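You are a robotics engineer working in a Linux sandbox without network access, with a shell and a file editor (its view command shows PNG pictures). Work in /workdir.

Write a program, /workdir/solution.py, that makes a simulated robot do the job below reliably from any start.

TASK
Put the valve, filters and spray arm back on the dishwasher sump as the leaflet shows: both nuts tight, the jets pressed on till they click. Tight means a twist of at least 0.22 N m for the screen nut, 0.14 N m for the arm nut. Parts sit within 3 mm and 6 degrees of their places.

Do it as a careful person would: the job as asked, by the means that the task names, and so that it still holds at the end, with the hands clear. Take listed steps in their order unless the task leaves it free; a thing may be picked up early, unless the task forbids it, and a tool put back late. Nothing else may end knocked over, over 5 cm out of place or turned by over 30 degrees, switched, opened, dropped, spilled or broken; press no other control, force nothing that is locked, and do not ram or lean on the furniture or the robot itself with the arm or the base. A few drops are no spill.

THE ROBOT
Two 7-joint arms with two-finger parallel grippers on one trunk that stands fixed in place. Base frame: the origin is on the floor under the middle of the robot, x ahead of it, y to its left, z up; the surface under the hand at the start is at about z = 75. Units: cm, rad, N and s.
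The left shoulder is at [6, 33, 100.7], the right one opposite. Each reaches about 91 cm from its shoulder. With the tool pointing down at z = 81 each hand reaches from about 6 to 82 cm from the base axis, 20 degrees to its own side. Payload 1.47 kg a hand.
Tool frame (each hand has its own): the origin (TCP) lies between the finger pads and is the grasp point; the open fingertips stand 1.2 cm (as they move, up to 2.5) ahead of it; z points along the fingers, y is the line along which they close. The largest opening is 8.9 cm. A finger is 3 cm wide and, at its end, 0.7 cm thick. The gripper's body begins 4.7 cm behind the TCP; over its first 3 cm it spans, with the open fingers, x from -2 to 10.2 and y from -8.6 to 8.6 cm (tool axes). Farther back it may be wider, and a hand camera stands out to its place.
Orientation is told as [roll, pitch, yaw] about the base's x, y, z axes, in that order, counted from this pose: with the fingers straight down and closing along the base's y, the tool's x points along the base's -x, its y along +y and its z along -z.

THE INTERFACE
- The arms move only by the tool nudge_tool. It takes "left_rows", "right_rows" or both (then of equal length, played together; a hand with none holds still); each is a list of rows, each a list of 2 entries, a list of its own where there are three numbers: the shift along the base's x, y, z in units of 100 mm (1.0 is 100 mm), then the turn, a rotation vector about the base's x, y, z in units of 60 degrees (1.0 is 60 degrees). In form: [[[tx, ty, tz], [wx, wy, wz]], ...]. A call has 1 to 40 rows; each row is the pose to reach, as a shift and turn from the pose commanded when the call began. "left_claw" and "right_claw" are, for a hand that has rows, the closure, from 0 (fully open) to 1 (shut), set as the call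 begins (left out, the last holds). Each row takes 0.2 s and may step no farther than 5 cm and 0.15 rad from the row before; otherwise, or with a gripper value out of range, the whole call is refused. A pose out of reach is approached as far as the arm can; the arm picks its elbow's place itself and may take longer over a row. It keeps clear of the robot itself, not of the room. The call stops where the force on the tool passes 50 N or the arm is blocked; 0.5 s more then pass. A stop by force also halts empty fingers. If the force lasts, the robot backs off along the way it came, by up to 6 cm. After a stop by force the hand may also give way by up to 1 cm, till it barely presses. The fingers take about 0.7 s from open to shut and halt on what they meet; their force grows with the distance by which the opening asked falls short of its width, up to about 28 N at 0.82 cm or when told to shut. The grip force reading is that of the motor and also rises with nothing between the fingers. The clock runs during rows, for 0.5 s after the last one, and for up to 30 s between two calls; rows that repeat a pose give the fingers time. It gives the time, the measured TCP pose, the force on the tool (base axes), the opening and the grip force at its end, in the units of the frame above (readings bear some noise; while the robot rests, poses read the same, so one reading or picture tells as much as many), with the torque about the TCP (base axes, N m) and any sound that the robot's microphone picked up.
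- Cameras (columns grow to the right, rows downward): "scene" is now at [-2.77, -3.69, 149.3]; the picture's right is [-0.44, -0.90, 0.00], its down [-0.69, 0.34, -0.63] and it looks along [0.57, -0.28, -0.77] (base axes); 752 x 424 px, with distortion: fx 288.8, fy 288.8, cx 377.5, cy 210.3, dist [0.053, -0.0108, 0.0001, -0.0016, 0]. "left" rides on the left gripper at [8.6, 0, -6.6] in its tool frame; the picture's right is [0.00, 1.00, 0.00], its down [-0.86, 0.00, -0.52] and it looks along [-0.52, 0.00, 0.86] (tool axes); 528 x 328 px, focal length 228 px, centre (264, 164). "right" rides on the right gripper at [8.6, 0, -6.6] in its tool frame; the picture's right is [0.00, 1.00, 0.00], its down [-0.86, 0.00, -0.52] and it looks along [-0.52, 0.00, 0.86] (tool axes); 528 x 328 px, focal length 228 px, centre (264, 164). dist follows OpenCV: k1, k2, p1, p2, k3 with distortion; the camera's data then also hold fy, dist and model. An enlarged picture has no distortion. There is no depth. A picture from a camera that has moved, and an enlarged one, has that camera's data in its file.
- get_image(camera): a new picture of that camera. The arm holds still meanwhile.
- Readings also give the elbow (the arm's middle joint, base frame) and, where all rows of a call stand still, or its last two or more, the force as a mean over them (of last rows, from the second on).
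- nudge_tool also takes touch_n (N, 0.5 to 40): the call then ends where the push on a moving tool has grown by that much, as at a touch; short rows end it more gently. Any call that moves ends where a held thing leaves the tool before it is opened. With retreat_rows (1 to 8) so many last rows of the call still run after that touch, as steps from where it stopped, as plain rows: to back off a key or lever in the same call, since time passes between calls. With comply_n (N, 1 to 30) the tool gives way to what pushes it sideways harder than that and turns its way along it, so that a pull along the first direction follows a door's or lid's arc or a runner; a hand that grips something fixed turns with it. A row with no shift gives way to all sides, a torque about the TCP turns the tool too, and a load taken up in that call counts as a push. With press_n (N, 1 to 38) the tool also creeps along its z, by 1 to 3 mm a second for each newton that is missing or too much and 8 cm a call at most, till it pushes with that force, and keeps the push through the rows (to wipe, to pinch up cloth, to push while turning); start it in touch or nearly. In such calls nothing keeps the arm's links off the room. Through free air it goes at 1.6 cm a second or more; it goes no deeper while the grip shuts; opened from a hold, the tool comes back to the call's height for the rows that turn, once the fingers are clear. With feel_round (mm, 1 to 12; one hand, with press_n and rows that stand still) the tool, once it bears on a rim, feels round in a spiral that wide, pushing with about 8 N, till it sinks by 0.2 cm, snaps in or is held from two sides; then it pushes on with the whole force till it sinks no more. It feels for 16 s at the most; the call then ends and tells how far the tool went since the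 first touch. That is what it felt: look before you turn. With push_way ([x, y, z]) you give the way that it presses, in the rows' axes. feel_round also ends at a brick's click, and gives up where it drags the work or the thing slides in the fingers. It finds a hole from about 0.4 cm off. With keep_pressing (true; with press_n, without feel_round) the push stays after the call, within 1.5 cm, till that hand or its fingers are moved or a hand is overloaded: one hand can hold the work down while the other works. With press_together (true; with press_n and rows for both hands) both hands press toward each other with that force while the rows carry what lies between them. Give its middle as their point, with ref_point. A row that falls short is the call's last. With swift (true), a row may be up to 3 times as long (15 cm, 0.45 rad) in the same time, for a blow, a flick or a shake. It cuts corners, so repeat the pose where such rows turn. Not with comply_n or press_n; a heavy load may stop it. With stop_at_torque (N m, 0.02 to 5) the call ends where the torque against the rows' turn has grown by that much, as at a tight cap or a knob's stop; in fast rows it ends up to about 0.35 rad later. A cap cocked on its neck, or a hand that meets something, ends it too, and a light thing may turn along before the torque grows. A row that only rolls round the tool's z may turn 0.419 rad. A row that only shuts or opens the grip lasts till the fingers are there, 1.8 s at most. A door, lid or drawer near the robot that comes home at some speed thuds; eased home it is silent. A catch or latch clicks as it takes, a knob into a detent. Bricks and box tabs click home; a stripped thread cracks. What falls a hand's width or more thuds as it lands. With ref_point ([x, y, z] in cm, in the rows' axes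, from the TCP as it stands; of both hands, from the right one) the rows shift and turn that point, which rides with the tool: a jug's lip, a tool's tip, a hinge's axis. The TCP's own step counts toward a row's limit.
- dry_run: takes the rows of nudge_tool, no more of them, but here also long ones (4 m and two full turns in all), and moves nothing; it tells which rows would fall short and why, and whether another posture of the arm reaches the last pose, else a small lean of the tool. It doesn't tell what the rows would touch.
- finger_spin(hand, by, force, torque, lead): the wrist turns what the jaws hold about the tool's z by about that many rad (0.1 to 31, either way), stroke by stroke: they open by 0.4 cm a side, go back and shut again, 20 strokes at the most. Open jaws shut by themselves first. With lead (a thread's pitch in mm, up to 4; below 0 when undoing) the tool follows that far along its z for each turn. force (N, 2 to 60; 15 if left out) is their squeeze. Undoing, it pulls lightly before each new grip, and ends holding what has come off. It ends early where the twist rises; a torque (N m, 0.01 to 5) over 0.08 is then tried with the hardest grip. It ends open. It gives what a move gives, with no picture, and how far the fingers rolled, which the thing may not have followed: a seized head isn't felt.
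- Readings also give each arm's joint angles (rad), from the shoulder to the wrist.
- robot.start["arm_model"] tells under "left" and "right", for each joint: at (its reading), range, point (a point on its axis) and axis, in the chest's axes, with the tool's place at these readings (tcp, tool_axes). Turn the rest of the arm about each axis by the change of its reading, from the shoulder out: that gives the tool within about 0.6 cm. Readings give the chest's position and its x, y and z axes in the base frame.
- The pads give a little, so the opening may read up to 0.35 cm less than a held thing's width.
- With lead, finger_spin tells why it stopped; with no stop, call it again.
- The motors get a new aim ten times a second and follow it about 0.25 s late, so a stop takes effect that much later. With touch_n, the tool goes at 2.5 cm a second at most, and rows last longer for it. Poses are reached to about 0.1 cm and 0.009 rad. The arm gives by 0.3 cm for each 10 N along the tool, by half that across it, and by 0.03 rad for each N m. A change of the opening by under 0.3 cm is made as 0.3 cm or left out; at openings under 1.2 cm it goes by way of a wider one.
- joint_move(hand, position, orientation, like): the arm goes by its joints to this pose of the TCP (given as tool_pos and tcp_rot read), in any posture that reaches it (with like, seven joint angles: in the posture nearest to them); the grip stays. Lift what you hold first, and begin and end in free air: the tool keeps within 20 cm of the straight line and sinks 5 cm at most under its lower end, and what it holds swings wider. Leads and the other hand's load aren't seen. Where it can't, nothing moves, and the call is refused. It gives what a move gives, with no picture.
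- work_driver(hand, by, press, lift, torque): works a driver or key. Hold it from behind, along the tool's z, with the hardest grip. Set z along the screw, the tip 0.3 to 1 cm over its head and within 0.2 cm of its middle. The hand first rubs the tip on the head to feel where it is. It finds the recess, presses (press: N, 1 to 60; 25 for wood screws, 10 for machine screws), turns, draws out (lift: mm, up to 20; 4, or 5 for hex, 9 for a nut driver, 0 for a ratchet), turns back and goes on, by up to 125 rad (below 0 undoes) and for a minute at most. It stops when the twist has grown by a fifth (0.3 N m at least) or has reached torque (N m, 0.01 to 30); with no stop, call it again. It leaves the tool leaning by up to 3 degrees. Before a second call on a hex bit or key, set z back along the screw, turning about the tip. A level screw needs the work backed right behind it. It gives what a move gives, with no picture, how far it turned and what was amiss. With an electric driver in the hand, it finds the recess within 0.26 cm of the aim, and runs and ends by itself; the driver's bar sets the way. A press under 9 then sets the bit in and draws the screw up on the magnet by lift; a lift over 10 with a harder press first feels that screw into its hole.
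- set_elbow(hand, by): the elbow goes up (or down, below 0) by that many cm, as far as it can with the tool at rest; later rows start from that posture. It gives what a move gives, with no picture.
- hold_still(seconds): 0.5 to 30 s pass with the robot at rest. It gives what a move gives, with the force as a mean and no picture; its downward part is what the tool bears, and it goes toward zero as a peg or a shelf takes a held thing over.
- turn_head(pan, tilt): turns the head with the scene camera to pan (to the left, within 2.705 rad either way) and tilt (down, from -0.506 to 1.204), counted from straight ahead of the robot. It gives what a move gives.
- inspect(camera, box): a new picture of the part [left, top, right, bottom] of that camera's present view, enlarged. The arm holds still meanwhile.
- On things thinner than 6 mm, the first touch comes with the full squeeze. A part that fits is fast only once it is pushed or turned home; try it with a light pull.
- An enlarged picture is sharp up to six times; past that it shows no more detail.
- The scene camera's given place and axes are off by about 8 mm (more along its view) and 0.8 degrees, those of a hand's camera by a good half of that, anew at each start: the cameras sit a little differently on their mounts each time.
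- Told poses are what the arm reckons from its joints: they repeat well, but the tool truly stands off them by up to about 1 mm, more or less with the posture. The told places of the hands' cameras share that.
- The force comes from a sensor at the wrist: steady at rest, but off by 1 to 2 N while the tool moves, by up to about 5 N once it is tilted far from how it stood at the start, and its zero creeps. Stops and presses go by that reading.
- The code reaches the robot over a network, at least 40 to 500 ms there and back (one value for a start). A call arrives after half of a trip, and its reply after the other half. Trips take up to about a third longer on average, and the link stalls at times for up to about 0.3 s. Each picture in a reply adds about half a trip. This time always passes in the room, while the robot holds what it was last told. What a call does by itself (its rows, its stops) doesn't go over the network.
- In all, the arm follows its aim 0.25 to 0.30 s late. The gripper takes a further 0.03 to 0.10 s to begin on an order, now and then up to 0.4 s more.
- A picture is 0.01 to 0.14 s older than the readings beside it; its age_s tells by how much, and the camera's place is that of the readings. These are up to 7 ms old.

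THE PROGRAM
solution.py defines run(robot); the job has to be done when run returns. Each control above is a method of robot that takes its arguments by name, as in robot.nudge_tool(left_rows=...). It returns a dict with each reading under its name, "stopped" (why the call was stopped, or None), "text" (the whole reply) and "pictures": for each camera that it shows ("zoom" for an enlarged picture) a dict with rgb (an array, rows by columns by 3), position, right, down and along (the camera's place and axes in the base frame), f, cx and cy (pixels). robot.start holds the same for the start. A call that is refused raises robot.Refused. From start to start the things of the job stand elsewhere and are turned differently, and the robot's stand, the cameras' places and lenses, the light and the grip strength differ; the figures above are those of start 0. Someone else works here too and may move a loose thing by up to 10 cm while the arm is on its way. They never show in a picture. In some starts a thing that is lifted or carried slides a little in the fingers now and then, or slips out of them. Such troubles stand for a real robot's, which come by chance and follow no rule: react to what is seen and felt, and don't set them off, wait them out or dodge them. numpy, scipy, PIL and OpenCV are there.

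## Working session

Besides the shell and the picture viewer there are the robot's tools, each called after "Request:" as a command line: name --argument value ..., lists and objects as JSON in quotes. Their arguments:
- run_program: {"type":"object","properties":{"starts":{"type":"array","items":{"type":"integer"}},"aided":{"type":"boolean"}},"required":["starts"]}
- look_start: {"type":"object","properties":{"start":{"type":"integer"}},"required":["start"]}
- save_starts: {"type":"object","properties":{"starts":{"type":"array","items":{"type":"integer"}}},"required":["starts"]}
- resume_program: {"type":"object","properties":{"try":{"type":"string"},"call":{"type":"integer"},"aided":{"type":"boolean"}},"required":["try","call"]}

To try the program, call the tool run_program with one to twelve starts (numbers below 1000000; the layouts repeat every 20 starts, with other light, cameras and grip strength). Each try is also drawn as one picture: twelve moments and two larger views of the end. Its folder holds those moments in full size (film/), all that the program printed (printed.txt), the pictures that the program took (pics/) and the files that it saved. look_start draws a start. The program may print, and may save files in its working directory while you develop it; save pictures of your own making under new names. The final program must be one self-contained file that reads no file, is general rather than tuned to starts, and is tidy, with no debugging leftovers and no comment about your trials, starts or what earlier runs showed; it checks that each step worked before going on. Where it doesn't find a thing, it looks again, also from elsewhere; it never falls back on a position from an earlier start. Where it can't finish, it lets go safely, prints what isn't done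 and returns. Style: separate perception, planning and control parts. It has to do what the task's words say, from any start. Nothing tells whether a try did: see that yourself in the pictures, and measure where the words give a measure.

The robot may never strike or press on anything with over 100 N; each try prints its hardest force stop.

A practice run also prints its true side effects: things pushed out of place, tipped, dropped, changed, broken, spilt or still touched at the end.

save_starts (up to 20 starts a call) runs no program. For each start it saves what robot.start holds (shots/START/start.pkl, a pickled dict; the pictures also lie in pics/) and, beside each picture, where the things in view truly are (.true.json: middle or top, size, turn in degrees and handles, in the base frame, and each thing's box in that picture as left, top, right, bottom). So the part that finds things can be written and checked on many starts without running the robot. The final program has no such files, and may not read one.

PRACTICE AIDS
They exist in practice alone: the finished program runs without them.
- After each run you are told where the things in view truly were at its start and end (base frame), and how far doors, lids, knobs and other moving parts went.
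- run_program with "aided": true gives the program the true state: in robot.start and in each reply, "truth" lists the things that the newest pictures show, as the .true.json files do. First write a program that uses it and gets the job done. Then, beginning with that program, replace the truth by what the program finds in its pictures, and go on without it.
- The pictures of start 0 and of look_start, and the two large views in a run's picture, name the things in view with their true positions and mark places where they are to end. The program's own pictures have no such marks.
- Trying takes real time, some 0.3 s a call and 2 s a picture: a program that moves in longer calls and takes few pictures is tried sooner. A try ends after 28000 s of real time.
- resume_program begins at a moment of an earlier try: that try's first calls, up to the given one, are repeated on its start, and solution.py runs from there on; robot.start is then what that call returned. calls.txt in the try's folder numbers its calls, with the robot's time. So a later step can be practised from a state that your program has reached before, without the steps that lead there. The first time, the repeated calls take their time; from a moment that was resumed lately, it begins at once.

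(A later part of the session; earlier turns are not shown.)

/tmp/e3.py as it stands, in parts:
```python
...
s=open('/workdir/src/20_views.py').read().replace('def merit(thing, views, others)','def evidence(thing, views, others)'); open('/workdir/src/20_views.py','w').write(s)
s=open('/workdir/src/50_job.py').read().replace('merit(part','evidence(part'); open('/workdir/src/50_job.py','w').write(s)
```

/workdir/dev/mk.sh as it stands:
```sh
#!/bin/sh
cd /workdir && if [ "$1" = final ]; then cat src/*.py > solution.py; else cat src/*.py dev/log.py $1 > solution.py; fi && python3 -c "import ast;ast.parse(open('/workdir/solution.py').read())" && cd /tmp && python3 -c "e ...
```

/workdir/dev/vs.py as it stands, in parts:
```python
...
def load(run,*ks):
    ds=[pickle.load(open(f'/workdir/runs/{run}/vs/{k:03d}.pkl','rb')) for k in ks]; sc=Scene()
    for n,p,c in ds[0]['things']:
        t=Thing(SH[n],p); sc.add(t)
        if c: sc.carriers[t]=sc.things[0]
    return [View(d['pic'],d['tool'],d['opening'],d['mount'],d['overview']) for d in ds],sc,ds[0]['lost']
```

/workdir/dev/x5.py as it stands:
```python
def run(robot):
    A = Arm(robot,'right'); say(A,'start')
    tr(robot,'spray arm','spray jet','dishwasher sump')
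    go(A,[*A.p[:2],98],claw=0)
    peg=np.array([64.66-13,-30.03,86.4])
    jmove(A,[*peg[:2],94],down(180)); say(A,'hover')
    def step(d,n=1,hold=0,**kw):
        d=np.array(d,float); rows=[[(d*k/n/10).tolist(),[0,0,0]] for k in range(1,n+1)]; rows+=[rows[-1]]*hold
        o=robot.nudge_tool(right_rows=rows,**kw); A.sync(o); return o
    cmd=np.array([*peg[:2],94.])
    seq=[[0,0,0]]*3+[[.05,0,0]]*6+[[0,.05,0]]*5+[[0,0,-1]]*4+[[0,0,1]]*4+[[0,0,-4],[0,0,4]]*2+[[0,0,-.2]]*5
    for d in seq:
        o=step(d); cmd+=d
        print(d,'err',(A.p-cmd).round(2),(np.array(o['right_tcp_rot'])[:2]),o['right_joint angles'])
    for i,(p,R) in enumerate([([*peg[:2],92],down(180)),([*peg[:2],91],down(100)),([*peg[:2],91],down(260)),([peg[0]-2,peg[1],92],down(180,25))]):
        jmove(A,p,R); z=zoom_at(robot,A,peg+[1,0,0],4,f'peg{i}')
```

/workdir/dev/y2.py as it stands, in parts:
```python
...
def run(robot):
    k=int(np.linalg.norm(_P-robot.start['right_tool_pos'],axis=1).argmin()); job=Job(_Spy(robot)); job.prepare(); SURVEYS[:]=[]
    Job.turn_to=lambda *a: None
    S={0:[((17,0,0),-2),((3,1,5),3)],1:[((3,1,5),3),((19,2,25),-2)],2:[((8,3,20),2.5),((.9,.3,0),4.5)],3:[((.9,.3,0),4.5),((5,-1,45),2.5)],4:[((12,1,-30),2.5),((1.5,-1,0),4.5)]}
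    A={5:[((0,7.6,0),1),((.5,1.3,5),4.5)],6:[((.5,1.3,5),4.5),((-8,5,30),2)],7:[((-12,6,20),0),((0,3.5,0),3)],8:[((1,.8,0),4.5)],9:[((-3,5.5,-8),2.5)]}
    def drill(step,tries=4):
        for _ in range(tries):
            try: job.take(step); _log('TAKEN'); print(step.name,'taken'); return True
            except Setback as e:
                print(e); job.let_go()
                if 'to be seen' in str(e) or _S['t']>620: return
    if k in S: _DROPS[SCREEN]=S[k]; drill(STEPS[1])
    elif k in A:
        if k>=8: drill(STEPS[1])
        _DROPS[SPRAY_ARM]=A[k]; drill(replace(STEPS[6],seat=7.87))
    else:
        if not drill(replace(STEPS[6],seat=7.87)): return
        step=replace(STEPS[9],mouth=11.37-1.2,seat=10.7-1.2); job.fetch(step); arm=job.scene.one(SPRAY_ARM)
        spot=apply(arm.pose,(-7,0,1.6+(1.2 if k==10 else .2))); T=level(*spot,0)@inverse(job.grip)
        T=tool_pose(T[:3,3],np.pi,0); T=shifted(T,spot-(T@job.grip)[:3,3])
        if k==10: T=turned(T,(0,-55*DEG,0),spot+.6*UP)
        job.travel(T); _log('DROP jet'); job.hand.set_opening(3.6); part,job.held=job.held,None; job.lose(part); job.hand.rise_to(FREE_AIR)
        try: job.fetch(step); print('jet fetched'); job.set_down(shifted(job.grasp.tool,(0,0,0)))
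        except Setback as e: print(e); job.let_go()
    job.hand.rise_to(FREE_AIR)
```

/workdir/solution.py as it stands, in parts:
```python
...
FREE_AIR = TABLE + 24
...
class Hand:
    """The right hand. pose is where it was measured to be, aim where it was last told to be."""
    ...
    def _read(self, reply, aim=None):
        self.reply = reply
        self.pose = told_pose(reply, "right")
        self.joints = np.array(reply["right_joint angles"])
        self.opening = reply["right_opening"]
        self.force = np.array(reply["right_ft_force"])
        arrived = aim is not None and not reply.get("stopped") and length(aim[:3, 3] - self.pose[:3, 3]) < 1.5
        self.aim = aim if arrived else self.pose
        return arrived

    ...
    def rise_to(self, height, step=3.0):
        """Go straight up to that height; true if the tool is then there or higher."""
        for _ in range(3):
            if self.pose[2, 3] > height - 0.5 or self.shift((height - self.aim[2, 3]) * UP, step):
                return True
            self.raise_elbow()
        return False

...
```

View /tmp/m.png

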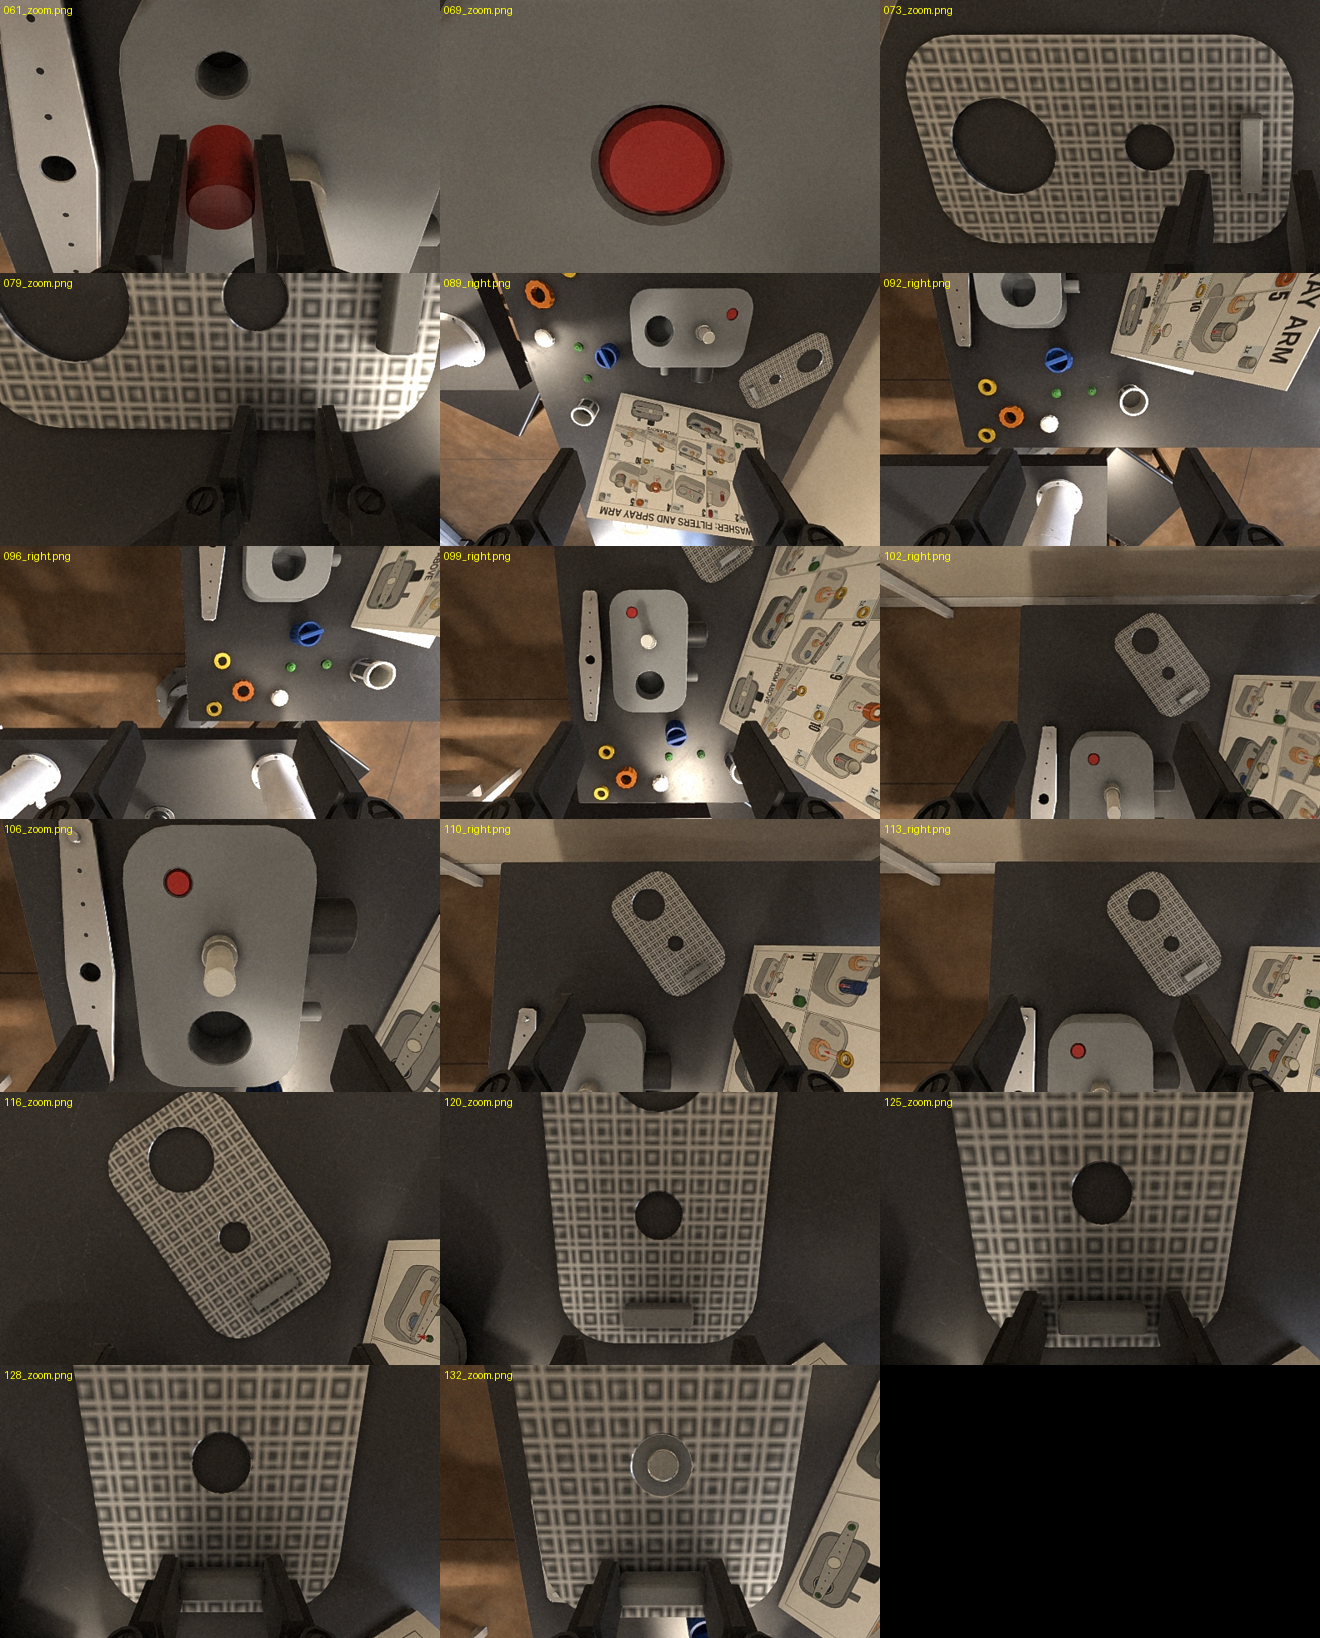

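```bash
cd /workdir; python3 - <<'E'
import json,glob,os
for run in ('057_start643','057_start601'):
    print(run)
    for f in sorted(glob.glob(f'runs/{run}/pics/*.json')):
        j=json.load(open(f)); p=j['position']
        if p[1]>-21 and p[0]>45 and int(os.path.basename(f)[:3])>40: print(' ',os.path.basename(f),p,j['along'],j['right'])
E
```

```text
057_start643
  048_zoom.json [51.03, -14.05, 91.85] [-0.5127, 0.0016, -0.8586] [-0.0045, -1.0, 0.0007]
  053_zoom.json [51.05, -13.95, 85.35] [-0.5124, 0.0018, -0.8588] [-0.0044, -1.0, 0.0004]
  056_zoom.json [51.05, -13.95, 85.35] [-0.5124, 0.0018, -0.8587] [-0.0044, -1.0, 0.0005]
  268_zoom.json [74.91, -8.4, 92.37] [0.002, -0.5152, -0.8571] [1.0, -0.0052, 0.0054]
  274_zoom.json [74.74, -8.3, 85.89] [0.0057, -0.5155, -0.8569] [1.0, 0.0037, 0.0044]
  277_zoom.json [74.74, -8.3, 85.88] [0.0057, -0.5156, -0.8568] [1.0, 0.0037, 0.0044]
  315_right.json [68.67, -19.58, 107.61] [-0.281, 0.0026, -0.9597] [-0.0013, -1.0, -0.0024]
  319_right.json [68.59, -9.58, 107.62] [-0.2739, 0.001, -0.9617] [-0.0025, -1.0, -0.0003]
  322_zoom.json [66.48, -14.85, 101.12] [-0.3617, -0.0006, -0.9322] [-0.0009, -1.0, 0.001]
  325_zoom.json [70.59, -14.68, 90.94] [-0.5151, -0.0097, -0.8571] [0.0228, -0.9997, -0.0023]
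  331_zoom.json [70.64, -14.69, 84.4] [-0.5152, -0.0093, -0.857] [0.0219, -0.9997, -0.0023]
  334_zoom.json [70.64, -14.7, 84.4] [-0.5154, -0.0095, -0.8569] [0.0219, -0.9997, -0.002]
057_start601
  048_zoom.json [49.04, -16.32, 91.72] [-0.517, -0.0016, -0.856] [0.0052, -1.0, -0.0013]
  053_zoom.json [49.03, -16.21, 85.21] [-0.5172, -0.0014, -0.8558] [0.0053, -1.0, -0.0016]
  056_zoom.json [49.03, -16.21, 85.22] [-0.5172, -0.0014, -0.8558] [0.0053, -1.0, -0.0016]
  298_zoom.json [54.8, -4.38, 92.36] [0.0108, -0.5113, -0.8594] [0.9997, 0.0233, -0.0014]
  303_zoom.json [54.7, -4.09, 85.66] [0.0185, -0.521, -0.8534] [0.9995, 0.0321, 0.0022]
  306_zoom.json [54.69, -4.08, 85.65] [0.0185, -0.521, -0.8533] [0.9995, 0.0321, 0.0021]
  332_right.json [74.61, -14.83, 107.59] [-0.2829, 0.0043, -0.9592] [-0.0029, -1.0, -0.0037]
  335_right.json [74.51, -4.7, 107.61] [-0.2755, 0.0003, -0.9613] [0.0037, -1.0, -0.0014]
  338_zoom.json [72.17, -11.16, 101.06] [-0.3588, 0.0012, -0.9334] [0.0001, -1.0, -0.0013]
  342_zoom.json [63.7, -10.83, 91.01] [-0.5154, 0.0364, -0.8561] [-0.0733, -0.9973, 0.0018]
  347_zoom.json [63.84, -10.74, 84.52] [-0.5158, 0.032, -0.8561] [-0.0646, -0.9979, 0.0016]
  350_zoom.json [63.84, -10.74, 84.52] [-0.5155, 0.0324, -0.8563] [-0.0646, -0.9979, 0.0011]
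  356_zoom.json [76.54, -10.22, 90.79] [-0.5149, 0.0331, -0.8566] [-0.0657, -0.9978, 0.0009]
  361_zoom.json [76.58, -10.19, 84.34] [-0.5144, 0.0373, -0.8568] [-0.0742, -0.9972, 0.0011]
  364_zoom.json [76.59, -10.19, 84.34] [-0.5144, 0.0365, -0.8568] [-0.0743, -0.9972, 0.0021]
  488_right.json [56.91, -17.92, 107.51] [-0.28, -0.0049, -0.9599] [0.0019, -1.0, 0.0046]
  513_right.json [56.91, -12.04, 107.61] [-0.2817, 0.0027, -0.9595] [0.0032, -1.0, -0.0038]
  516_zoom.json [55.59, -17.97, 94.05] [-0.3606, -0.003, -0.9327] [0.0036, -1.0, 0.0019]
  519_zoom.json [50.09, -5.81, 85.16] [-0.0048, -0.9069, -0.4213] [1.0, -0.0062, 0.0021]
  524_zoom.json [49.92, -5.72, 78.7] [0.0031, -0.9068, -0.4217] [1.0, 0.0024, 0.0023]
  527_zoom.json [49.93, -5.71, 78.6] [0.0017, -0.9099, -0.4147] [1.0, 0.0026, -0.0018]
  539_right.json [56.88, -12.03, 107.54] [-0.2823, -0.0007, -0.9594] [-0.0016, -1.0, 0.0011]
  542_zoom.json [55.57, -16.6, 94.08] [-0.3563, -0.0023, -0.9344] [0.0016, -1.0, 0.0018]
  545_zoom.json [50.09, -6.95, 91.23] [0.0004, -0.5005, -0.8657] [1.0, 0.0087, -0.0046]
  549_zoom.json [50.2, -6.95, 84.69] [-0.0038, -0.5004, -0.8658] [1.0, -0.0, -0.0044]
  552_zoom.json [50.2, -6.95, 84.68] [-0.0038, -0.5004, -0.8658] [1.0, 0.0001, -0.0045]
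  561_right.json [56.95, -19.03, 107.57] [-0.2805, 0.0041, -0.9599] [-0.0021, -1.0, -0.0037]
  564_right.json [56.73, -8.87, 107.63] [-0.2734, -0.0019, -0.9618] [0.005, -1.0, 0.0004]
  567_zoom.json [55.44, -14.28, 94.01] [-0.3641, -0.0068, -0.9313] [0.0015, -1.0, 0.0067]
  570_zoom.json [49.7, -2.55, 89.14] [0.0012, -0.6818, -0.7315] [1.0, 0.0047, -0.0028]
  574_zoom.json [49.82, -2.49, 82.59] [-0.0046, -0.6819, -0.7315] [1.0, -0.0038, -0.0028]
  577_zoom.json [49.82, -2.49, 82.59] [-0.0046, -0.6819, -0.7314] [1.0, -0.0038, -0.0028]
  585_right.json [56.8, -19.03, 107.58] [-0.274, 0.0031, -0.9617] [-0.0038, -1.0, -0.0021]
  589_right.json [56.8, -8.91, 107.63] [-0.278, -0.0046, -0.9606] [0.0018, -1.0, 0.0043]
  592_zoom.json [55.75, -13.76, 94.0] [-0.3652, 0.0021, -0.9309] [0.0037, -1.0, -0.0036]
  598_zoom.json [56.63, -8.03, 90.83] [-0.5204, -0.003, -0.8539] [0.0018, -1.0, 0.0024]
  603_zoom.json [56.55, -8.06, 84.29] [-0.5169, 0.0037, -0.8561] [0.0018, -1.0, -0.0054]
  606_zoom.json [56.57, -8.13, 84.29] [-0.517, 0.0082, -0.8559] [-0.007, -1.0, -0.0054]
  609_zoom.json [56.9, -16.42, 97.26] [-0.0049, -0.5144, -0.8576] [1.0, -0.0029, -0.004]
  621_zoom.json [56.59, -16.31, 101.56] [-0.0126, -0.5132, -0.8582] [0.9999, -0.0043, -0.0121]
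  652_zoom.json [58.8, -13.68, 90.86] [-0.5192, -0.0038, -0.8547] [0.002, -1.0, 0.0033]
  657_zoom.json [58.85, -13.8, 84.29] [-0.5163, 0.0021, -0.8564] [0.0016, -1.0, -0.0035]
  660_zoom.json [58.85, -13.8, 84.29] [-0.5163, 0.0021, -0.8564] [0.0017, -1.0, -0.0035]
  663_zoom.json [56.86, -16.26, 97.26] [-0.0029, -0.516, -0.8566] [1.0, -0.0032, -0.0014]
  676_zoom.json [56.41, -16.28, 101.55] [0.0027, -0.5057, -0.8627] [1.0, 0.0046, 0.0004]
```

```bash
cd /workdir; cat > dev/r728.py <<'E'
class Spy:
    def __init__(s,r): s.r=r; s.start=r.start; s.Refused=r.Refused
    def __getattr__(s,n):
        f=getattr(s.r,n)
        def g(**k):
            o=f(**k); print('>>',n,o['stopped'],o['right_tool_pos'],o['right_tcp_rot'],o['right_ft_force'],o['right_elbow'],o['right_joint angles']); print('   ',o['text'][:400].replace('\n',' | ')); return o
        return g
def run(robot):
    print(robot.start['text'][:900])
    hand=Hand.__new__(Hand); hand.robot=Spy(robot); hand._read(robot.start); hand.shut=False
    print(hand.rise_to(FREE_AIR,step=1.5))
E
cat src/*.py dev/r728.py > solution.py
```

```text
(no output)
```

Request:
resume_program --try "057_start728" --call 63

```text
start 728: the program ran to its end; ended at 180 s after 6 calls; force stops 0; side effects: none; picture: runs/058_start728/film.png
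truly, at the start (base frame, cm): check valve middle [39.8, -26.0, 76.3], turned -10.0 degrees; filter screen middle [88.5, -33.3, 75.9], turned 35.0 degrees; fine filter middle [35.2, -51.2, 77.8], turned 75.0 degrees; coarse filter middle [43.6, -35.7, 78.0], turned 110.0 degrees; thrust ring middle [25.7, -16.6, 75.4], turned 99.0 degrees; spray arm middle [60.7, -16.6, 76.1], turned 176.0 degrees; thrust ring middle [37.6, -18.5, 75.4], turned -108.0 degrees; screen nut middle [30.7, -23.4, 75.9], turned 180.0 degrees; arm nut middle [28.8, -32.1, 76.0], turned -167.0 degrees; spray jet middle [36.2, -34.2, 75.7], turned -97.0 degrees; spray jet middle [36.8, -42.3, 75.7], turned 49.0 degrees; dishwasher leaflet middle [63.1, -61.0, 88.3], turned 166.0 degrees; dishwasher sump middle [62.0, -32.2, 81.4], turned -180.0 degrees
truly, at the end (base frame, cm): check valve middle [69.9, -26.8, 79.9], turned -12.0 degrees; filter screen middle [88.3, -41.4, 75.9], turned 34.0 degrees; coarse filter middle [43.6, -35.7, 78.0], turned 110.0 degrees; thrust ring middle [25.7, -16.6, 75.4], turned 99.0 degrees; spray arm middle [60.7, -16.6, 76.1], turned 176.0 degrees; thrust ring middle [37.6, -18.5, 75.4], turned -108.0 degrees; screen nut middle [30.7, -23.4, 75.9], turned 180.0 degrees; arm nut middle [28.8, -32.1, 76.0], turned -167.0 degrees; spray jet middle [36.2, -34.2, 75.7], turned -97.0 degrees; spray jet middle [36.8, -42.3, 75.7], turned 49.0 degrees; dishwasher sump middle [62.0, -32.2, 81.4], turned -180.0 degrees; dishwasher leaflet middle [63.1, -61.0, 88.3], turned 166.0 degrees
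6, 1.614, -2.805] | left_elbow: [-4.51, 40.6, 127.5] | right_tool_pos: [81.09, -38.1, 89.29] | right_tcp_rot: [-0.002, 0.264, 2.185] | right_ft_force: [0.1, 0.5
>> nudge_tool None [80.87, -38.08, 90.71] [-0.002, 0.264, 2.185] [0.2, 0.1, 0.6] [35.09, -33.09, 106.91] [-0.007, 1.183, 0.021, 0.424, -0.237, 1.382, 0.984]
    time_s: 177.1 | left_tool_pos: [35.02, 27.94, 111.99] | left_tcp_rot: [0.0, 0.0, 0.0] | left_ft_force: [-0.2, 0.2, 0.1] | left_wrist_torque: [-0.03, -0.03, 0.0] | left_opening: 8.89 | left_grip_force: 0.0 | left_joint angles: [0.534, -0.621, -0.234, 2.135, -0.136, 1.614, -2.805] | left_elbow: [-4.51, 40.6, 127.5] | right_tool_pos: [80.87, -38.08, 90.71] | right_tcp_rot: [-0.002, 0.264, 2.185] | right_ft_force: [0.2, 0.
>> set_elbow None [80.87, -38.09, 90.72] [-0.002, 0.264, 2.185] [0.1, 0.2, 0.3] [35.09, -33.09, 106.91] [-0.007, 1.183, 0.021, 0.424, -0.237, 1.382, 0.984]
    time_s: 178.1 | left_tool_pos: [35.02, 27.94, 111.99] | left_tcp_rot: [0.0, 0.0, 0.0] | left_ft_force: [-0.2, 0.1, 0.1] | left_wrist_torque: [-0.01, -0.03, 0.0] | left_opening: 8.89 | left_grip_force: 0.2 | left_joint angles: [0.534, -0.621, -0.234, 2.135, -0.136, 1.614, -2.805] | left_elbow: [-4.51, 40.6, 127.5] | right_tool_pos: [80.87, -38.09, 90.72] | right_tcp_rot: [-0.002, 0.264, 2.185] | right_ft_force: [0.1, 0.
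>> nudge_tool None [80.68, -38.04, 91.98] [-0.005, 0.269, 2.185] [0.2, 0.4, -0.1] [34.61, -32.82, 109.01] [0.019, 1.112, -0.079, 0.522, -0.147, 1.347, 0.967]
    time_s: 179.2 | left_tool_pos: [35.03, 27.93, 111.99] | left_tcp_rot: [0.0, 0.0, 0.0] | left_ft_force: [-0.1, 0.1, 0.1] | left_wrist_torque: [-0.01, -0.03, -0.01] | left_opening: 8.89 | left_grip_force: 0.1 | left_joint angles: [0.534, -0.621, -0.234, 2.135, -0.136, 1.614, -2.805] | left_elbow: [-4.51, 40.6, 127.5] | right_tool_pos: [80.68, -38.04, 91.98] | right_tcp_rot: [-0.005, 0.269, 2.185] | right_ft_force: [0.2, 
>> set_elbow None [80.69, -38.05, 92.01] [-0.007, 0.269, 2.185] [-0.1, 0.2, 0.2] [34.6, -32.89, 109.0] [0.019, 1.112, -0.079, 0.52, -0.147, 1.347, 0.967]
    time_s: 180.2 | left_tool_pos: [35.02, 27.94, 111.99] | left_tcp_rot: [0.0, 0.0, 0.0] | left_ft_force: [0.0, 0.2, 0.1] | left_wrist_torque: [-0.03, -0.01, 0.0] | left_opening: 8.89 | left_grip_force: 0.0 | left_joint angles: [0.534, -0.621, -0.234, 2.135, -0.136, 1.614, -2.805] | left_elbow: [-4.51, 40.6, 127.5] | right_tool_pos: [80.69, -38.05, 92.01] | right_tcp_rot: [-0.007, 0.269, 2.185] | right_ft_force: [-0.1, 0.
False
```

```bash
cd /workdir; cp dev/final_057.py solution.py; md5sum solution.py
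```

```text
09939d632818585e3fd3553339b80815  solution.py
```

```bash
cd /workdir; for s in 728 622 685; do echo == $s; awk '{print $4}' runs/057_start$s/calls.txt | sort | uniq -c | tr '\n' ' '; echo; awk '{d=$2-p; p=$2; if($4=="finger_spin"||$4=="joint_move") printf "%s:%s@%s(%.1fs) ",$1,$4,$2,d}' runs/057_start$s/calls.txt; echo; done; awk '{d=$2-p; p=$2; c=substr($4,1,1); printf "%s%s", (c=="i"?"i["$1"@"int($2)"] ":c), ""}' runs/057_start728/calls.txt | fold -w 220; echo; sed -n 1,200p dev/log.py | head -70
```

```text
== 728
      7 finger_spin      12 get_image      94 hold_still      81 inspect       1 joint_move     260 nudge_tool      10 set_elbow 
4:joint_move@11.8(5.4s) 185:finger_spin@422.3(19.3s) 189:finger_spin@451.1(19.6s) 193:finger_spin@479.7(19.6s) 197:finger_spin@500.9(12.1s) 357:finger_spin@800.1(19.2s) 361:finger_spin@828.8(19.8s) 365:finger_spin@865.2(27.3s) 
== 622
      7 finger_spin       5 get_image      80 hold_still      74 inspect       1 joint_move     219 nudge_tool       7 set_elbow 
4:joint_move@11.3(5.4s) 127:finger_spin@325.2(28.8s) 131:finger_spin@358.0(29.0s) 135:finger_spin@391.4(29.4s) 139:finger_spin@408.1(12.3s) 290:finger_spin@715.1(29.1s) 294:finger_spin@748.3(29.4s) 298:finger_spin@780.1(28.0s) 
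== 685
      7 finger_spin       5 get_image      80 hold_still      74 inspect       1 joint_move     224 nudge_tool       7 set_elbow 
4:joint_move@11.5(5.4s) 139:finger_spin@329.8(28.2s) 143:finger_spin@353.2(19.5s) 147:finger_spin@381.4(19.5s) 151:finger_spin@402.0(12.0s) 289:finger_spin@672.4(28.1s) 293:finger_spin@695.7(19.5s) 297:finger_spin@731.8(27.3s) 
hnnjnhgnhgnhgnhgnhgnhi[22@68] nhi[25@76] nhi[28@82] nhi[31@88] nhi[34@96] nhi[37@131] nnnhi[42@138] nhi[45@141] nhi[48@147] nnnnnhi[55@158] nhi[58@165] nnnhi[63@172] nsnsnsnhgnhgnhgnhgnhgnhi[87@215] nhgnhgnhi[96@232] nhi
[99@244] nnnhi[104@251] nhi[107@254] nhi[110@261] nnnnnhi[117@279] nhi[120@282] nnnnnnnnnhi[131@306] nnnnnnhi[139@325] nhi[142@328] nnnhi[147@335] nhi[150@342] nnnhi[155@349] nhi[158@353] nhi[161@359] nnnnnnhi[169@378] n
nnnnnnnnnnnnnnfnnsfnnsfnnsfnnsnhi[203@508] nhi[206@515] nnnhi[211@523] nhi[214@526] nhi[217@533] nnnnhi[223@548] nhi[226@554] nnnhi[231@562] nhi[234@565] nhi[237@571] nnnnnhi[244@589] nhi[247@594] nnnhi[252@601] nhi[255@
605] nhi[258@610] nnnnnhi[265@627] nhi[268@632] nnnhi[273@640] nhi[276@643] nnnnhi[282@652] nnnhi[287@660] nhi[290@663] nhi[293@669] nnnnnhi[300@684] nhi[303@691] nnnhi[308@698] nhi[311@702] nhi[314@708] nnnnhi[320@720] 
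nhi[323@726] nnnhi[328@734] nhi[331@737] nhi[334@744] nnnnnhi[341@755] nnnnnnnnnnnnnnnfnnsfnnsfnnsnhi[371@875] nhi[374@878] nhi[377@885] nnnhi[382@893] nhi[385@896] nhi[388@903] nnnnnnnnnnnhi[401@923] nhi[404@928] nnnnnn
nnhi[414@951] nnnnnnhi[422@969] nnnhi[427@976] nhi[430@983] nnnhi[435@990] nhi[438@994] nhi[441@1001] nnnnnhi[448@1011] nnnnnnnnnnhi[460@1029] nhi[463@1035] nn


# ---------------- dev logging ----------------
import pickle, time, os, sys
np.set_printoptions(precision=2,suppress=True,linewidth=200)
_LOG=open('log.txt','w'); _TR=open('trace.txt','w'); _PI=open('pics.txt','w'); _S=dict(n=0,t=0,truth={},hand=None,job=None)
def _log(*a): print(f"[{_S['t']:.0f}]",*a,file=_LOG,flush=True)
def overlay(v,things,others=(),gamma=.7):
    im=(255*(v.rgb/255)**gamma).astype(np.uint8).copy()
    for t in things:
        e=v.visible_edges(t,[o for o in list(others)+list(things) if o is not t])
        if not len(e): continue
        s=v.edge_support(e,t.pose[None],1.5)[0]
        for u,q in zip(v.project(apply(t.pose,e[:,:3])),s):
            cv2.circle(im,tuple(np.round(u*16).astype(int)),13,(0,255,255) if q>.4 else (255,0,255),-1,cv2.LINE_AA,4)
    return im
_fit=fit
def fit(thing,views,play,others=(),axes=None,pivot=None):
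    f=_fit(thing,views,play,others,axes,pivot); f0=sys._getframe(1); who=f0.f_code.co_name
    if who=='recognise': who=f0.f_back.f_code.co_name.replace('refit','grip')
    if who=='observe': who=f0.f_back.f_back.f_code.co_name
    if who=='grip' and len(np.nonzero(play)[0])<4 and play[1]==0: return f
    if who not in('search','search_propped','calibrate_camera','<listcomp>'):
        _S['n']+=1; os.makedirs('ov',exist_ok=True); cv2.imwrite(f"ov/{_S['n']:03d}.jpg",overlay(views[0],[f],others)[...,::-1])
        _log(f"  fit{_S['n']:03d} {who} {thing.shape.name} q {f.quality:.2f} d {f.place-thing.place} at {f.place} yaw {yaw_of(f.pose)/DEG:.1f} tilt {tilt_of(f.pose)/DEG:.1f}")
    return f
_cal=calibrate
def calibrate(*a):
    m,p=_cal(*a); pickle.dump((m,p),open('cal.pkl','wb')); d=inverse(a[1])@m; _log('  calibrated',d[:3,3],turn_between(np.eye(4),d)/DEG,p[:3,3]); return m,p
_search=search
def search(shape,*a,**k):
    f=_search(shape,*a,**k); _log('  search',shape.name,None if f is None else f'{f.quality:.2f} {f.place} tilt {tilt_of(f.pose)/DEG:.0f}'); return f
_rd=Hand._read
def _read(self,reply,aim=None):
    ok=_rd(self,reply,aim); _S['t']=reply['time_s']
    if aim is not None: print(f"{_S['t']:.1f}",sys._getframe(2).f_code.co_name,int(ok),*np.r_[aim[:3,3],self.pose[:3,3]-aim[:3,3],turn_between(aim,self.pose)/DEG,self.force,self.opening].round(3),file=_TR,flush=True)
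    extra=[l.replace('the force on the tool changed by as much as was asked','TOUCH').split('; the commanded')[0][:150] for l in reply['text'].split('\n') if not l.startswith(('held still','left','right','chest','head','time_s','stops so far')) and l]
    if extra or (aim is not None and not ok): _log('    ',sys._getframe(2).f_code.co_name,self.pose[:3,3],'F',self.force,'w',self.opening,extra)
    return ok
Hand._read=_read
def _wrap(cls,name):
    f=getattr(cls,name)
    def g(self,*a,**k):
        h=self if cls is Hand else self.hand
        if cls is not Hand and name!='close_on': _log(name,*[getattr(x,'name',None) or x.shape.name for x in a if isinstance(x,(Step,Thing,Shape))])
        try: r=f(self,*a,**k)
        except Setback as e:
            if name in('take','prepare','finish','recover'): _log('!! SETBACK',e)
            raise
        if name=='close_on' or cls is Hand and not(name=='sink' and abs(r)<.15): _log('    ',name,'->',r if not isinstance(r,float) else round(r,2),h.pose[:3,3],(tool_angles(h.pose)/DEG).round(),'F',h.force,'w',h.opening,*([h.joints] if name=='unwind' else []))
        return r
    setattr(cls,name,g)
for _n in 'prepare recover take finish pick close_on put_in press_on turn_to tighten set_down check_seat examine drag_aside carry look_at_ends'.split():
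    if hasattr(Job,_n): _wrap(Job,_n)
for _n in 'sink press swing yield_sideways unwind'.split(): _wrap(Hand,_n)
class _Spy:
    def __init__(s,r): s._r=r; s.start=r.start; s.Refused=r.Refused
    def __getattr__(s,n):
        def g(**k):
            o=getattr(s._r,n)(**k); held=_S['job'].held if _S['job'] else None
            if n in('inspect','get_image'):
                p=o['pictures']['zoom' if n=='inspect' else 'right']; h=_S['job'].hand; T=h.pose
                C=pose(p['position'],np.column_stack([p[a] for a in ('right','down','along')])); M=T@h.told_mount
                print(_S['t'],*np.r_[T[:3,3],tool_angles(T),h.opening,C[:3,3]-M[:3,3],turn_between(M,C)/DEG].round(4),file=_PI,flush=True)
            for t in o.get('truth') or []:
                c=np.array(t['centre']); known=_S['truth'].setdefault(t['name'],[])
                if not any(length(c-x)<.25 for x in known):
                    if known and _S['t']>60: _log('        truth',t['name'],c,t['yaw'],t['tilt'])
                    known.append(c)
            return o
```

```bash
cd /workdir; cat runs/058_start728/printed.txt | head -30 | cut -c1-200; grep -rh "stops so far" runs/*/printed.txt 2>/dev/null | sort | uniq -c | head
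```

```text
1.31 times; it has an f, cx and cy of its own
>> nudge_tool None [81.11, -38.07, 89.27] [-0.004, 0.264, 2.185] [-0.1, 0.1, 0.2] [35.5, -33.01, 104.7] [-0.005, 1.26, 0.023, 0.323, -0.237, 1.407, 0.977]
    time_s: 174.9 | left_tool_pos: [35.02, 27.94, 111.99] | left_tcp_rot: [0.0, 0.0, 0.0] | left_ft_force: [-0.1, 0.0, 0.0] | left_wrist_torque: [0.0, -0.02, 0.0] | left_opening: 8.89 | left_grip_forc
>> set_elbow None [81.09, -38.1, 89.29] [-0.002, 0.264, 2.185] [0.1, 0.5, 0.1] [35.09, -33.09, 106.91] [-0.009, 1.185, 0.024, 0.461, -0.243, 1.347, 0.991]
    time_s: 176.0 | left_tool_pos: [35.03, 27.94, 111.99] | left_tcp_rot: [0.0, 0.0, 0.0] | left_ft_force: [-0.1, 0.3, 0.0] | left_wrist_torque: [-0.04, -0.02, 0.0] | left_opening: 8.89 | left_grip_fo
>> nudge_tool None [80.87, -38.08, 90.71] [-0.002, 0.264, 2.185] [0.2, 0.1, 0.6] [35.09, -33.09, 106.91] [-0.007, 1.183, 0.021, 0.424, -0.237, 1.382, 0.984]
    time_s: 177.1 | left_tool_pos: [35.02, 27.94, 111.99] | left_tcp_rot: [0.0, 0.0, 0.0] | left_ft_force: [-0.2, 0.2, 0.1] | left_wrist_torque: [-0.03, -0.03, 0.0] | left_opening: 8.89 | left_grip_fo
>> set_elbow None [80.87, -38.09, 90.72] [-0.002, 0.264, 2.185] [0.1, 0.2, 0.3] [35.09, -33.09, 106.91] [-0.007, 1.183, 0.021, 0.424, -0.237, 1.382, 0.984]
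    time_s: 178.1 | left_tool_pos: [35.02, 27.94, 111.99] | left_tcp_rot: [0.0, 0.0, 0.0] | left_ft_force: [-0.2, 0.1, 0.1] | left_wrist_torque: [-0.01, -0.03, 0.0] | left_opening: 8.89 | left_grip_fo
>> nudge_tool None [80.68, -38.04, 91.98] [-0.005, 0.269, 2.185] [0.2, 0.4, -0.1] [34.61, -32.82, 109.01] [0.019, 1.112, -0.079, 0.522, -0.147, 1.347, 0.967]
    time_s: 179.2 | left_tool_pos: [35.03, 27.93, 111.99] | left_tcp_rot: [0.0, 0.0, 0.0] | left_ft_force: [-0.1, 0.1, 0.1] | left_wrist_torque: [-0.01, -0.03, -0.01] | left_opening: 8.89 | left_grip_
>> set_elbow None [80.69, -38.05, 92.01] [-0.007, 0.269, 2.185] [-0.1, 0.2, 0.2] [34.6, -32.89, 109.0] [0.019, 1.112, -0.079, 0.52, -0.147, 1.347, 0.967]
    time_s: 180.2 | left_tool_pos: [35.02, 27.94, 111.99] | left_tcp_rot: [0.0, 0.0, 0.0] | left_ft_force: [0.0, 0.2, 0.1] | left_wrist_torque: [-0.03, -0.01, 0.0] | left_opening: 8.89 | left_grip_for
False
      1 spin 405.6 [65.38, -30.57, 92.9] [0.003, 0.038, 2.934] F [1.0, -0.4, 5.5] T [0.06, 0.1, 0.02] w 0.0 17.1 ['heard: thud, thud', 'stops so far: 1, the hardest at 97 N', 'stopped: the force on the tool passed its limit at 97 N (the readings are from after the stop); the commanded pose is now the measured one', 'fingers rolled: 0.157', 'strokes: 1']
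```

```bash
cd /workdir; cat > solution.py <<'E'
def run(robot):
    reply = robot.hold_still(seconds=0.5)
    for r in robot.start, reply:
        print([l for l in r["text"].split("\n") if not l.startswith(("left", "right", "chest", "head"))])
E
```

```text
(no output)
```

Request:
resume_program --try "057_start728" --call 63

```text
start 728: the program ran to its end; ended at 174 s after 1 calls; force stops 0; side effects: none; picture: runs/059_start728/film.png
truly, at the start (base frame, cm): check valve middle [39.8, -26.0, 76.3], turned -10.0 degrees; filter screen middle [88.5, -33.3, 75.9], turned 35.0 degrees; fine filter middle [35.2, -51.2, 77.8], turned 75.0 degrees; coarse filter middle [43.6, -35.7, 78.0], turned 110.0 degrees; thrust ring middle [25.7, -16.6, 75.4], turned 99.0 degrees; spray arm middle [60.7, -16.6, 76.1], turned 176.0 degrees; thrust ring middle [37.6, -18.5, 75.4], turned -108.0 degrees; screen nut middle [30.7, -23.4, 75.9], turned 180.0 degrees; arm nut middle [28.8, -32.1, 76.0], turned -167.0 degrees; spray jet middle [36.2, -34.2, 75.7], turned -97.0 degrees; spray jet middle [36.8, -42.3, 75.7], turned 49.0 degrees; dishwasher leaflet middle [63.1, -61.0, 88.3], turned 166.0 degrees; dishwasher sump middle [62.0, -32.2, 81.4], turned -180.0 degrees
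truly, at the end (base frame, cm): check valve middle [69.9, -26.8, 79.9], turned -12.0 degrees; filter screen middle [88.3, -41.4, 75.9], turned 34.0 degrees; coarse filter middle [43.6, -35.7, 78.0], turned 110.0 degrees; thrust ring middle [25.7, -16.6, 75.4], turned 99.0 degrees; spray arm middle [60.7, -16.6, 76.1], turned 176.0 degrees; thrust ring middle [37.6, -18.5, 75.4], turned -108.0 degrees; screen nut middle [30.7, -23.4, 75.9], turned 180.0 degrees; arm nut middle [28.8, -32.1, 76.0], turned -167.0 degrees; spray jet middle [36.2, -34.2, 75.7], turned -97.0 degrees; dishwasher sump middle [62.0, -32.2, 81.4], turned -180.0 degrees; dishwasher leaflet middle [63.1, -61.0, 88.3], turned 166.0 degrees
['1.31 times; it has an f, cx and cy of its own']
['time_s: 173.8']
```

```bash
cd /workdir; cp dev/final_057.py solution.py; md5sum solution.py
```

```text
09939d632818585e3fd3553339b80815  solution.py
```

```bash
cd /workdir; sed -n 70,120p dev/log.py; sed -i 's/examine drag_aside carry/examine move_clear drag carry/' dev/log.py
cat > dev/guard.py <<'E'

class _TimeUp(BaseException): pass
_END=__import__('calendar').timegm((__import__('time').gmtime(os.stat('log.txt').st_mtime).tm_year,12,25,9,0,0))
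_rd2=Hand._read
def _read_guarded(self,reply,aim=None):
    if _S.get('aided'):
        open('clock','w').write('x')
        if os.stat('clock').st_mtime>_END: raise _TimeUp
    return _rd2(self,reply,aim)
Hand._read=_read_guarded
_run_logged=run
def run(robot):
    _S['aided']='truth' in robot.start
    try: _run_logged(robot)
    except _TimeUp: print('CUT OFF by the time guard')
E
sed -i 's/_rd2=Hand._read/_rd2=Hand._read/' dev/guard.py
python3 - <<'E'
import re
s=open('/workdir/dev/guard.py').read()
# keep the stack depth that the logger expects
s=s.replace("""_rd2=Hand._read
def _read_guarded(self,reply,aim=None):""","""_rd2=Hand.look
def _read_guarded(self,*a,**k):""").replace("return _rd2(self,reply,aim)","return _rd2(self,*a,**k)").replace("Hand._read=_read_guarded","Hand.look=_read_guarded")
open('/workdir/dev/guard.py','w').write(s)
E
diff -r src src_057 && dev/mk.sh dev/guard.py; cd /tmp; python3 -c "
exec(open('/workdir/solution.py').read()); import time; print((_END-time.time())/60)"; grep -n "_getframe" /workdir/dev/log.py | cut -c1-140
```

```text
            return o
        return g
_init=Job.__init__
def _i(self,robot): _init(self,robot); _S['job']=self
Job.__init__=_i
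_run=run
def run(robot):
    try: _run(_Spy(robot))
    finally:
        _log('end'); os.system('true')

_sp=search_propped
def search_propped(shape,views,others,area):
    t=time.time(); f=_sp(shape,views,others,area); _log('  propped',shape.name,None if f is None else f'{f.quality:.2f} {f.middle} x {f.pose[:3,0]} z {f.pose[:3,2]}',f'{time.time()-t:.0f}s'); return f
_ex=Job.examine
def _examine(self,guess,floors):
    f=_ex(self,guess,floors); _log('  EXAMINED',None if f is None else f'{f.quality:.2f} {f.middle} x {f.pose[:3,0]} z {f.pose[:3,2]} tilt {tilt_of(f.pose)/DEG:.0f}'); return f
Job.examine=_examine
_lk=Hand.look
def _look(self,points=None,margin=.5):
    v=_lk(self,points,margin); who=sys._getframe(1).f_code.co_name
    if who in('examine','look_at_ends') or who=='survey' and _S['job'].lost:
        sc=_S['job'].scene; _S['k']=_S.get('k',0)+1; os.makedirs('vs',exist_ok=True)
        pickle.dump(dict(who=who,t=_S['t'],pic=dict(rgb=v.rgb,f=v.focal,cx=v.centre[0]+.5,cy=v.centre[1]+.5),tool=v.tool,opening=self.opening,mount=self.mount,overview=points is None,things=[(t.shape.name,t.pose,t in sc.carriers) for t in sc.things],lost={k.name:x for k,x in _S['job'].lost.items()}),open(f"vs/{_S['k']:03d}.pkl",'wb')); _log('  view',_S['k'],who)
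    return v
Hand.look=_look
ok
53.94474778175354
19:    f=_fit(thing,views,play,others,axes,pivot); f0=sys._getframe(1); who=f0.f_code.co_name
36:    if aim is not None: print(f"{_S['t']:.1f}",sys._getframe(2).f_code.co_name,int(ok),*np.r_[aim[:3,3],self.pose[:3,3]-aim[:3,3],turn_be
38:    if extra or (aim is not None and not ok): _log('    ',sys._getframe(2).f_code.co_name,self.pose[:3,3],'F',self.force,'w',self.opening
90:    v=_lk(self,points,margin); who=sys._getframe(1).f_code.co_name
```

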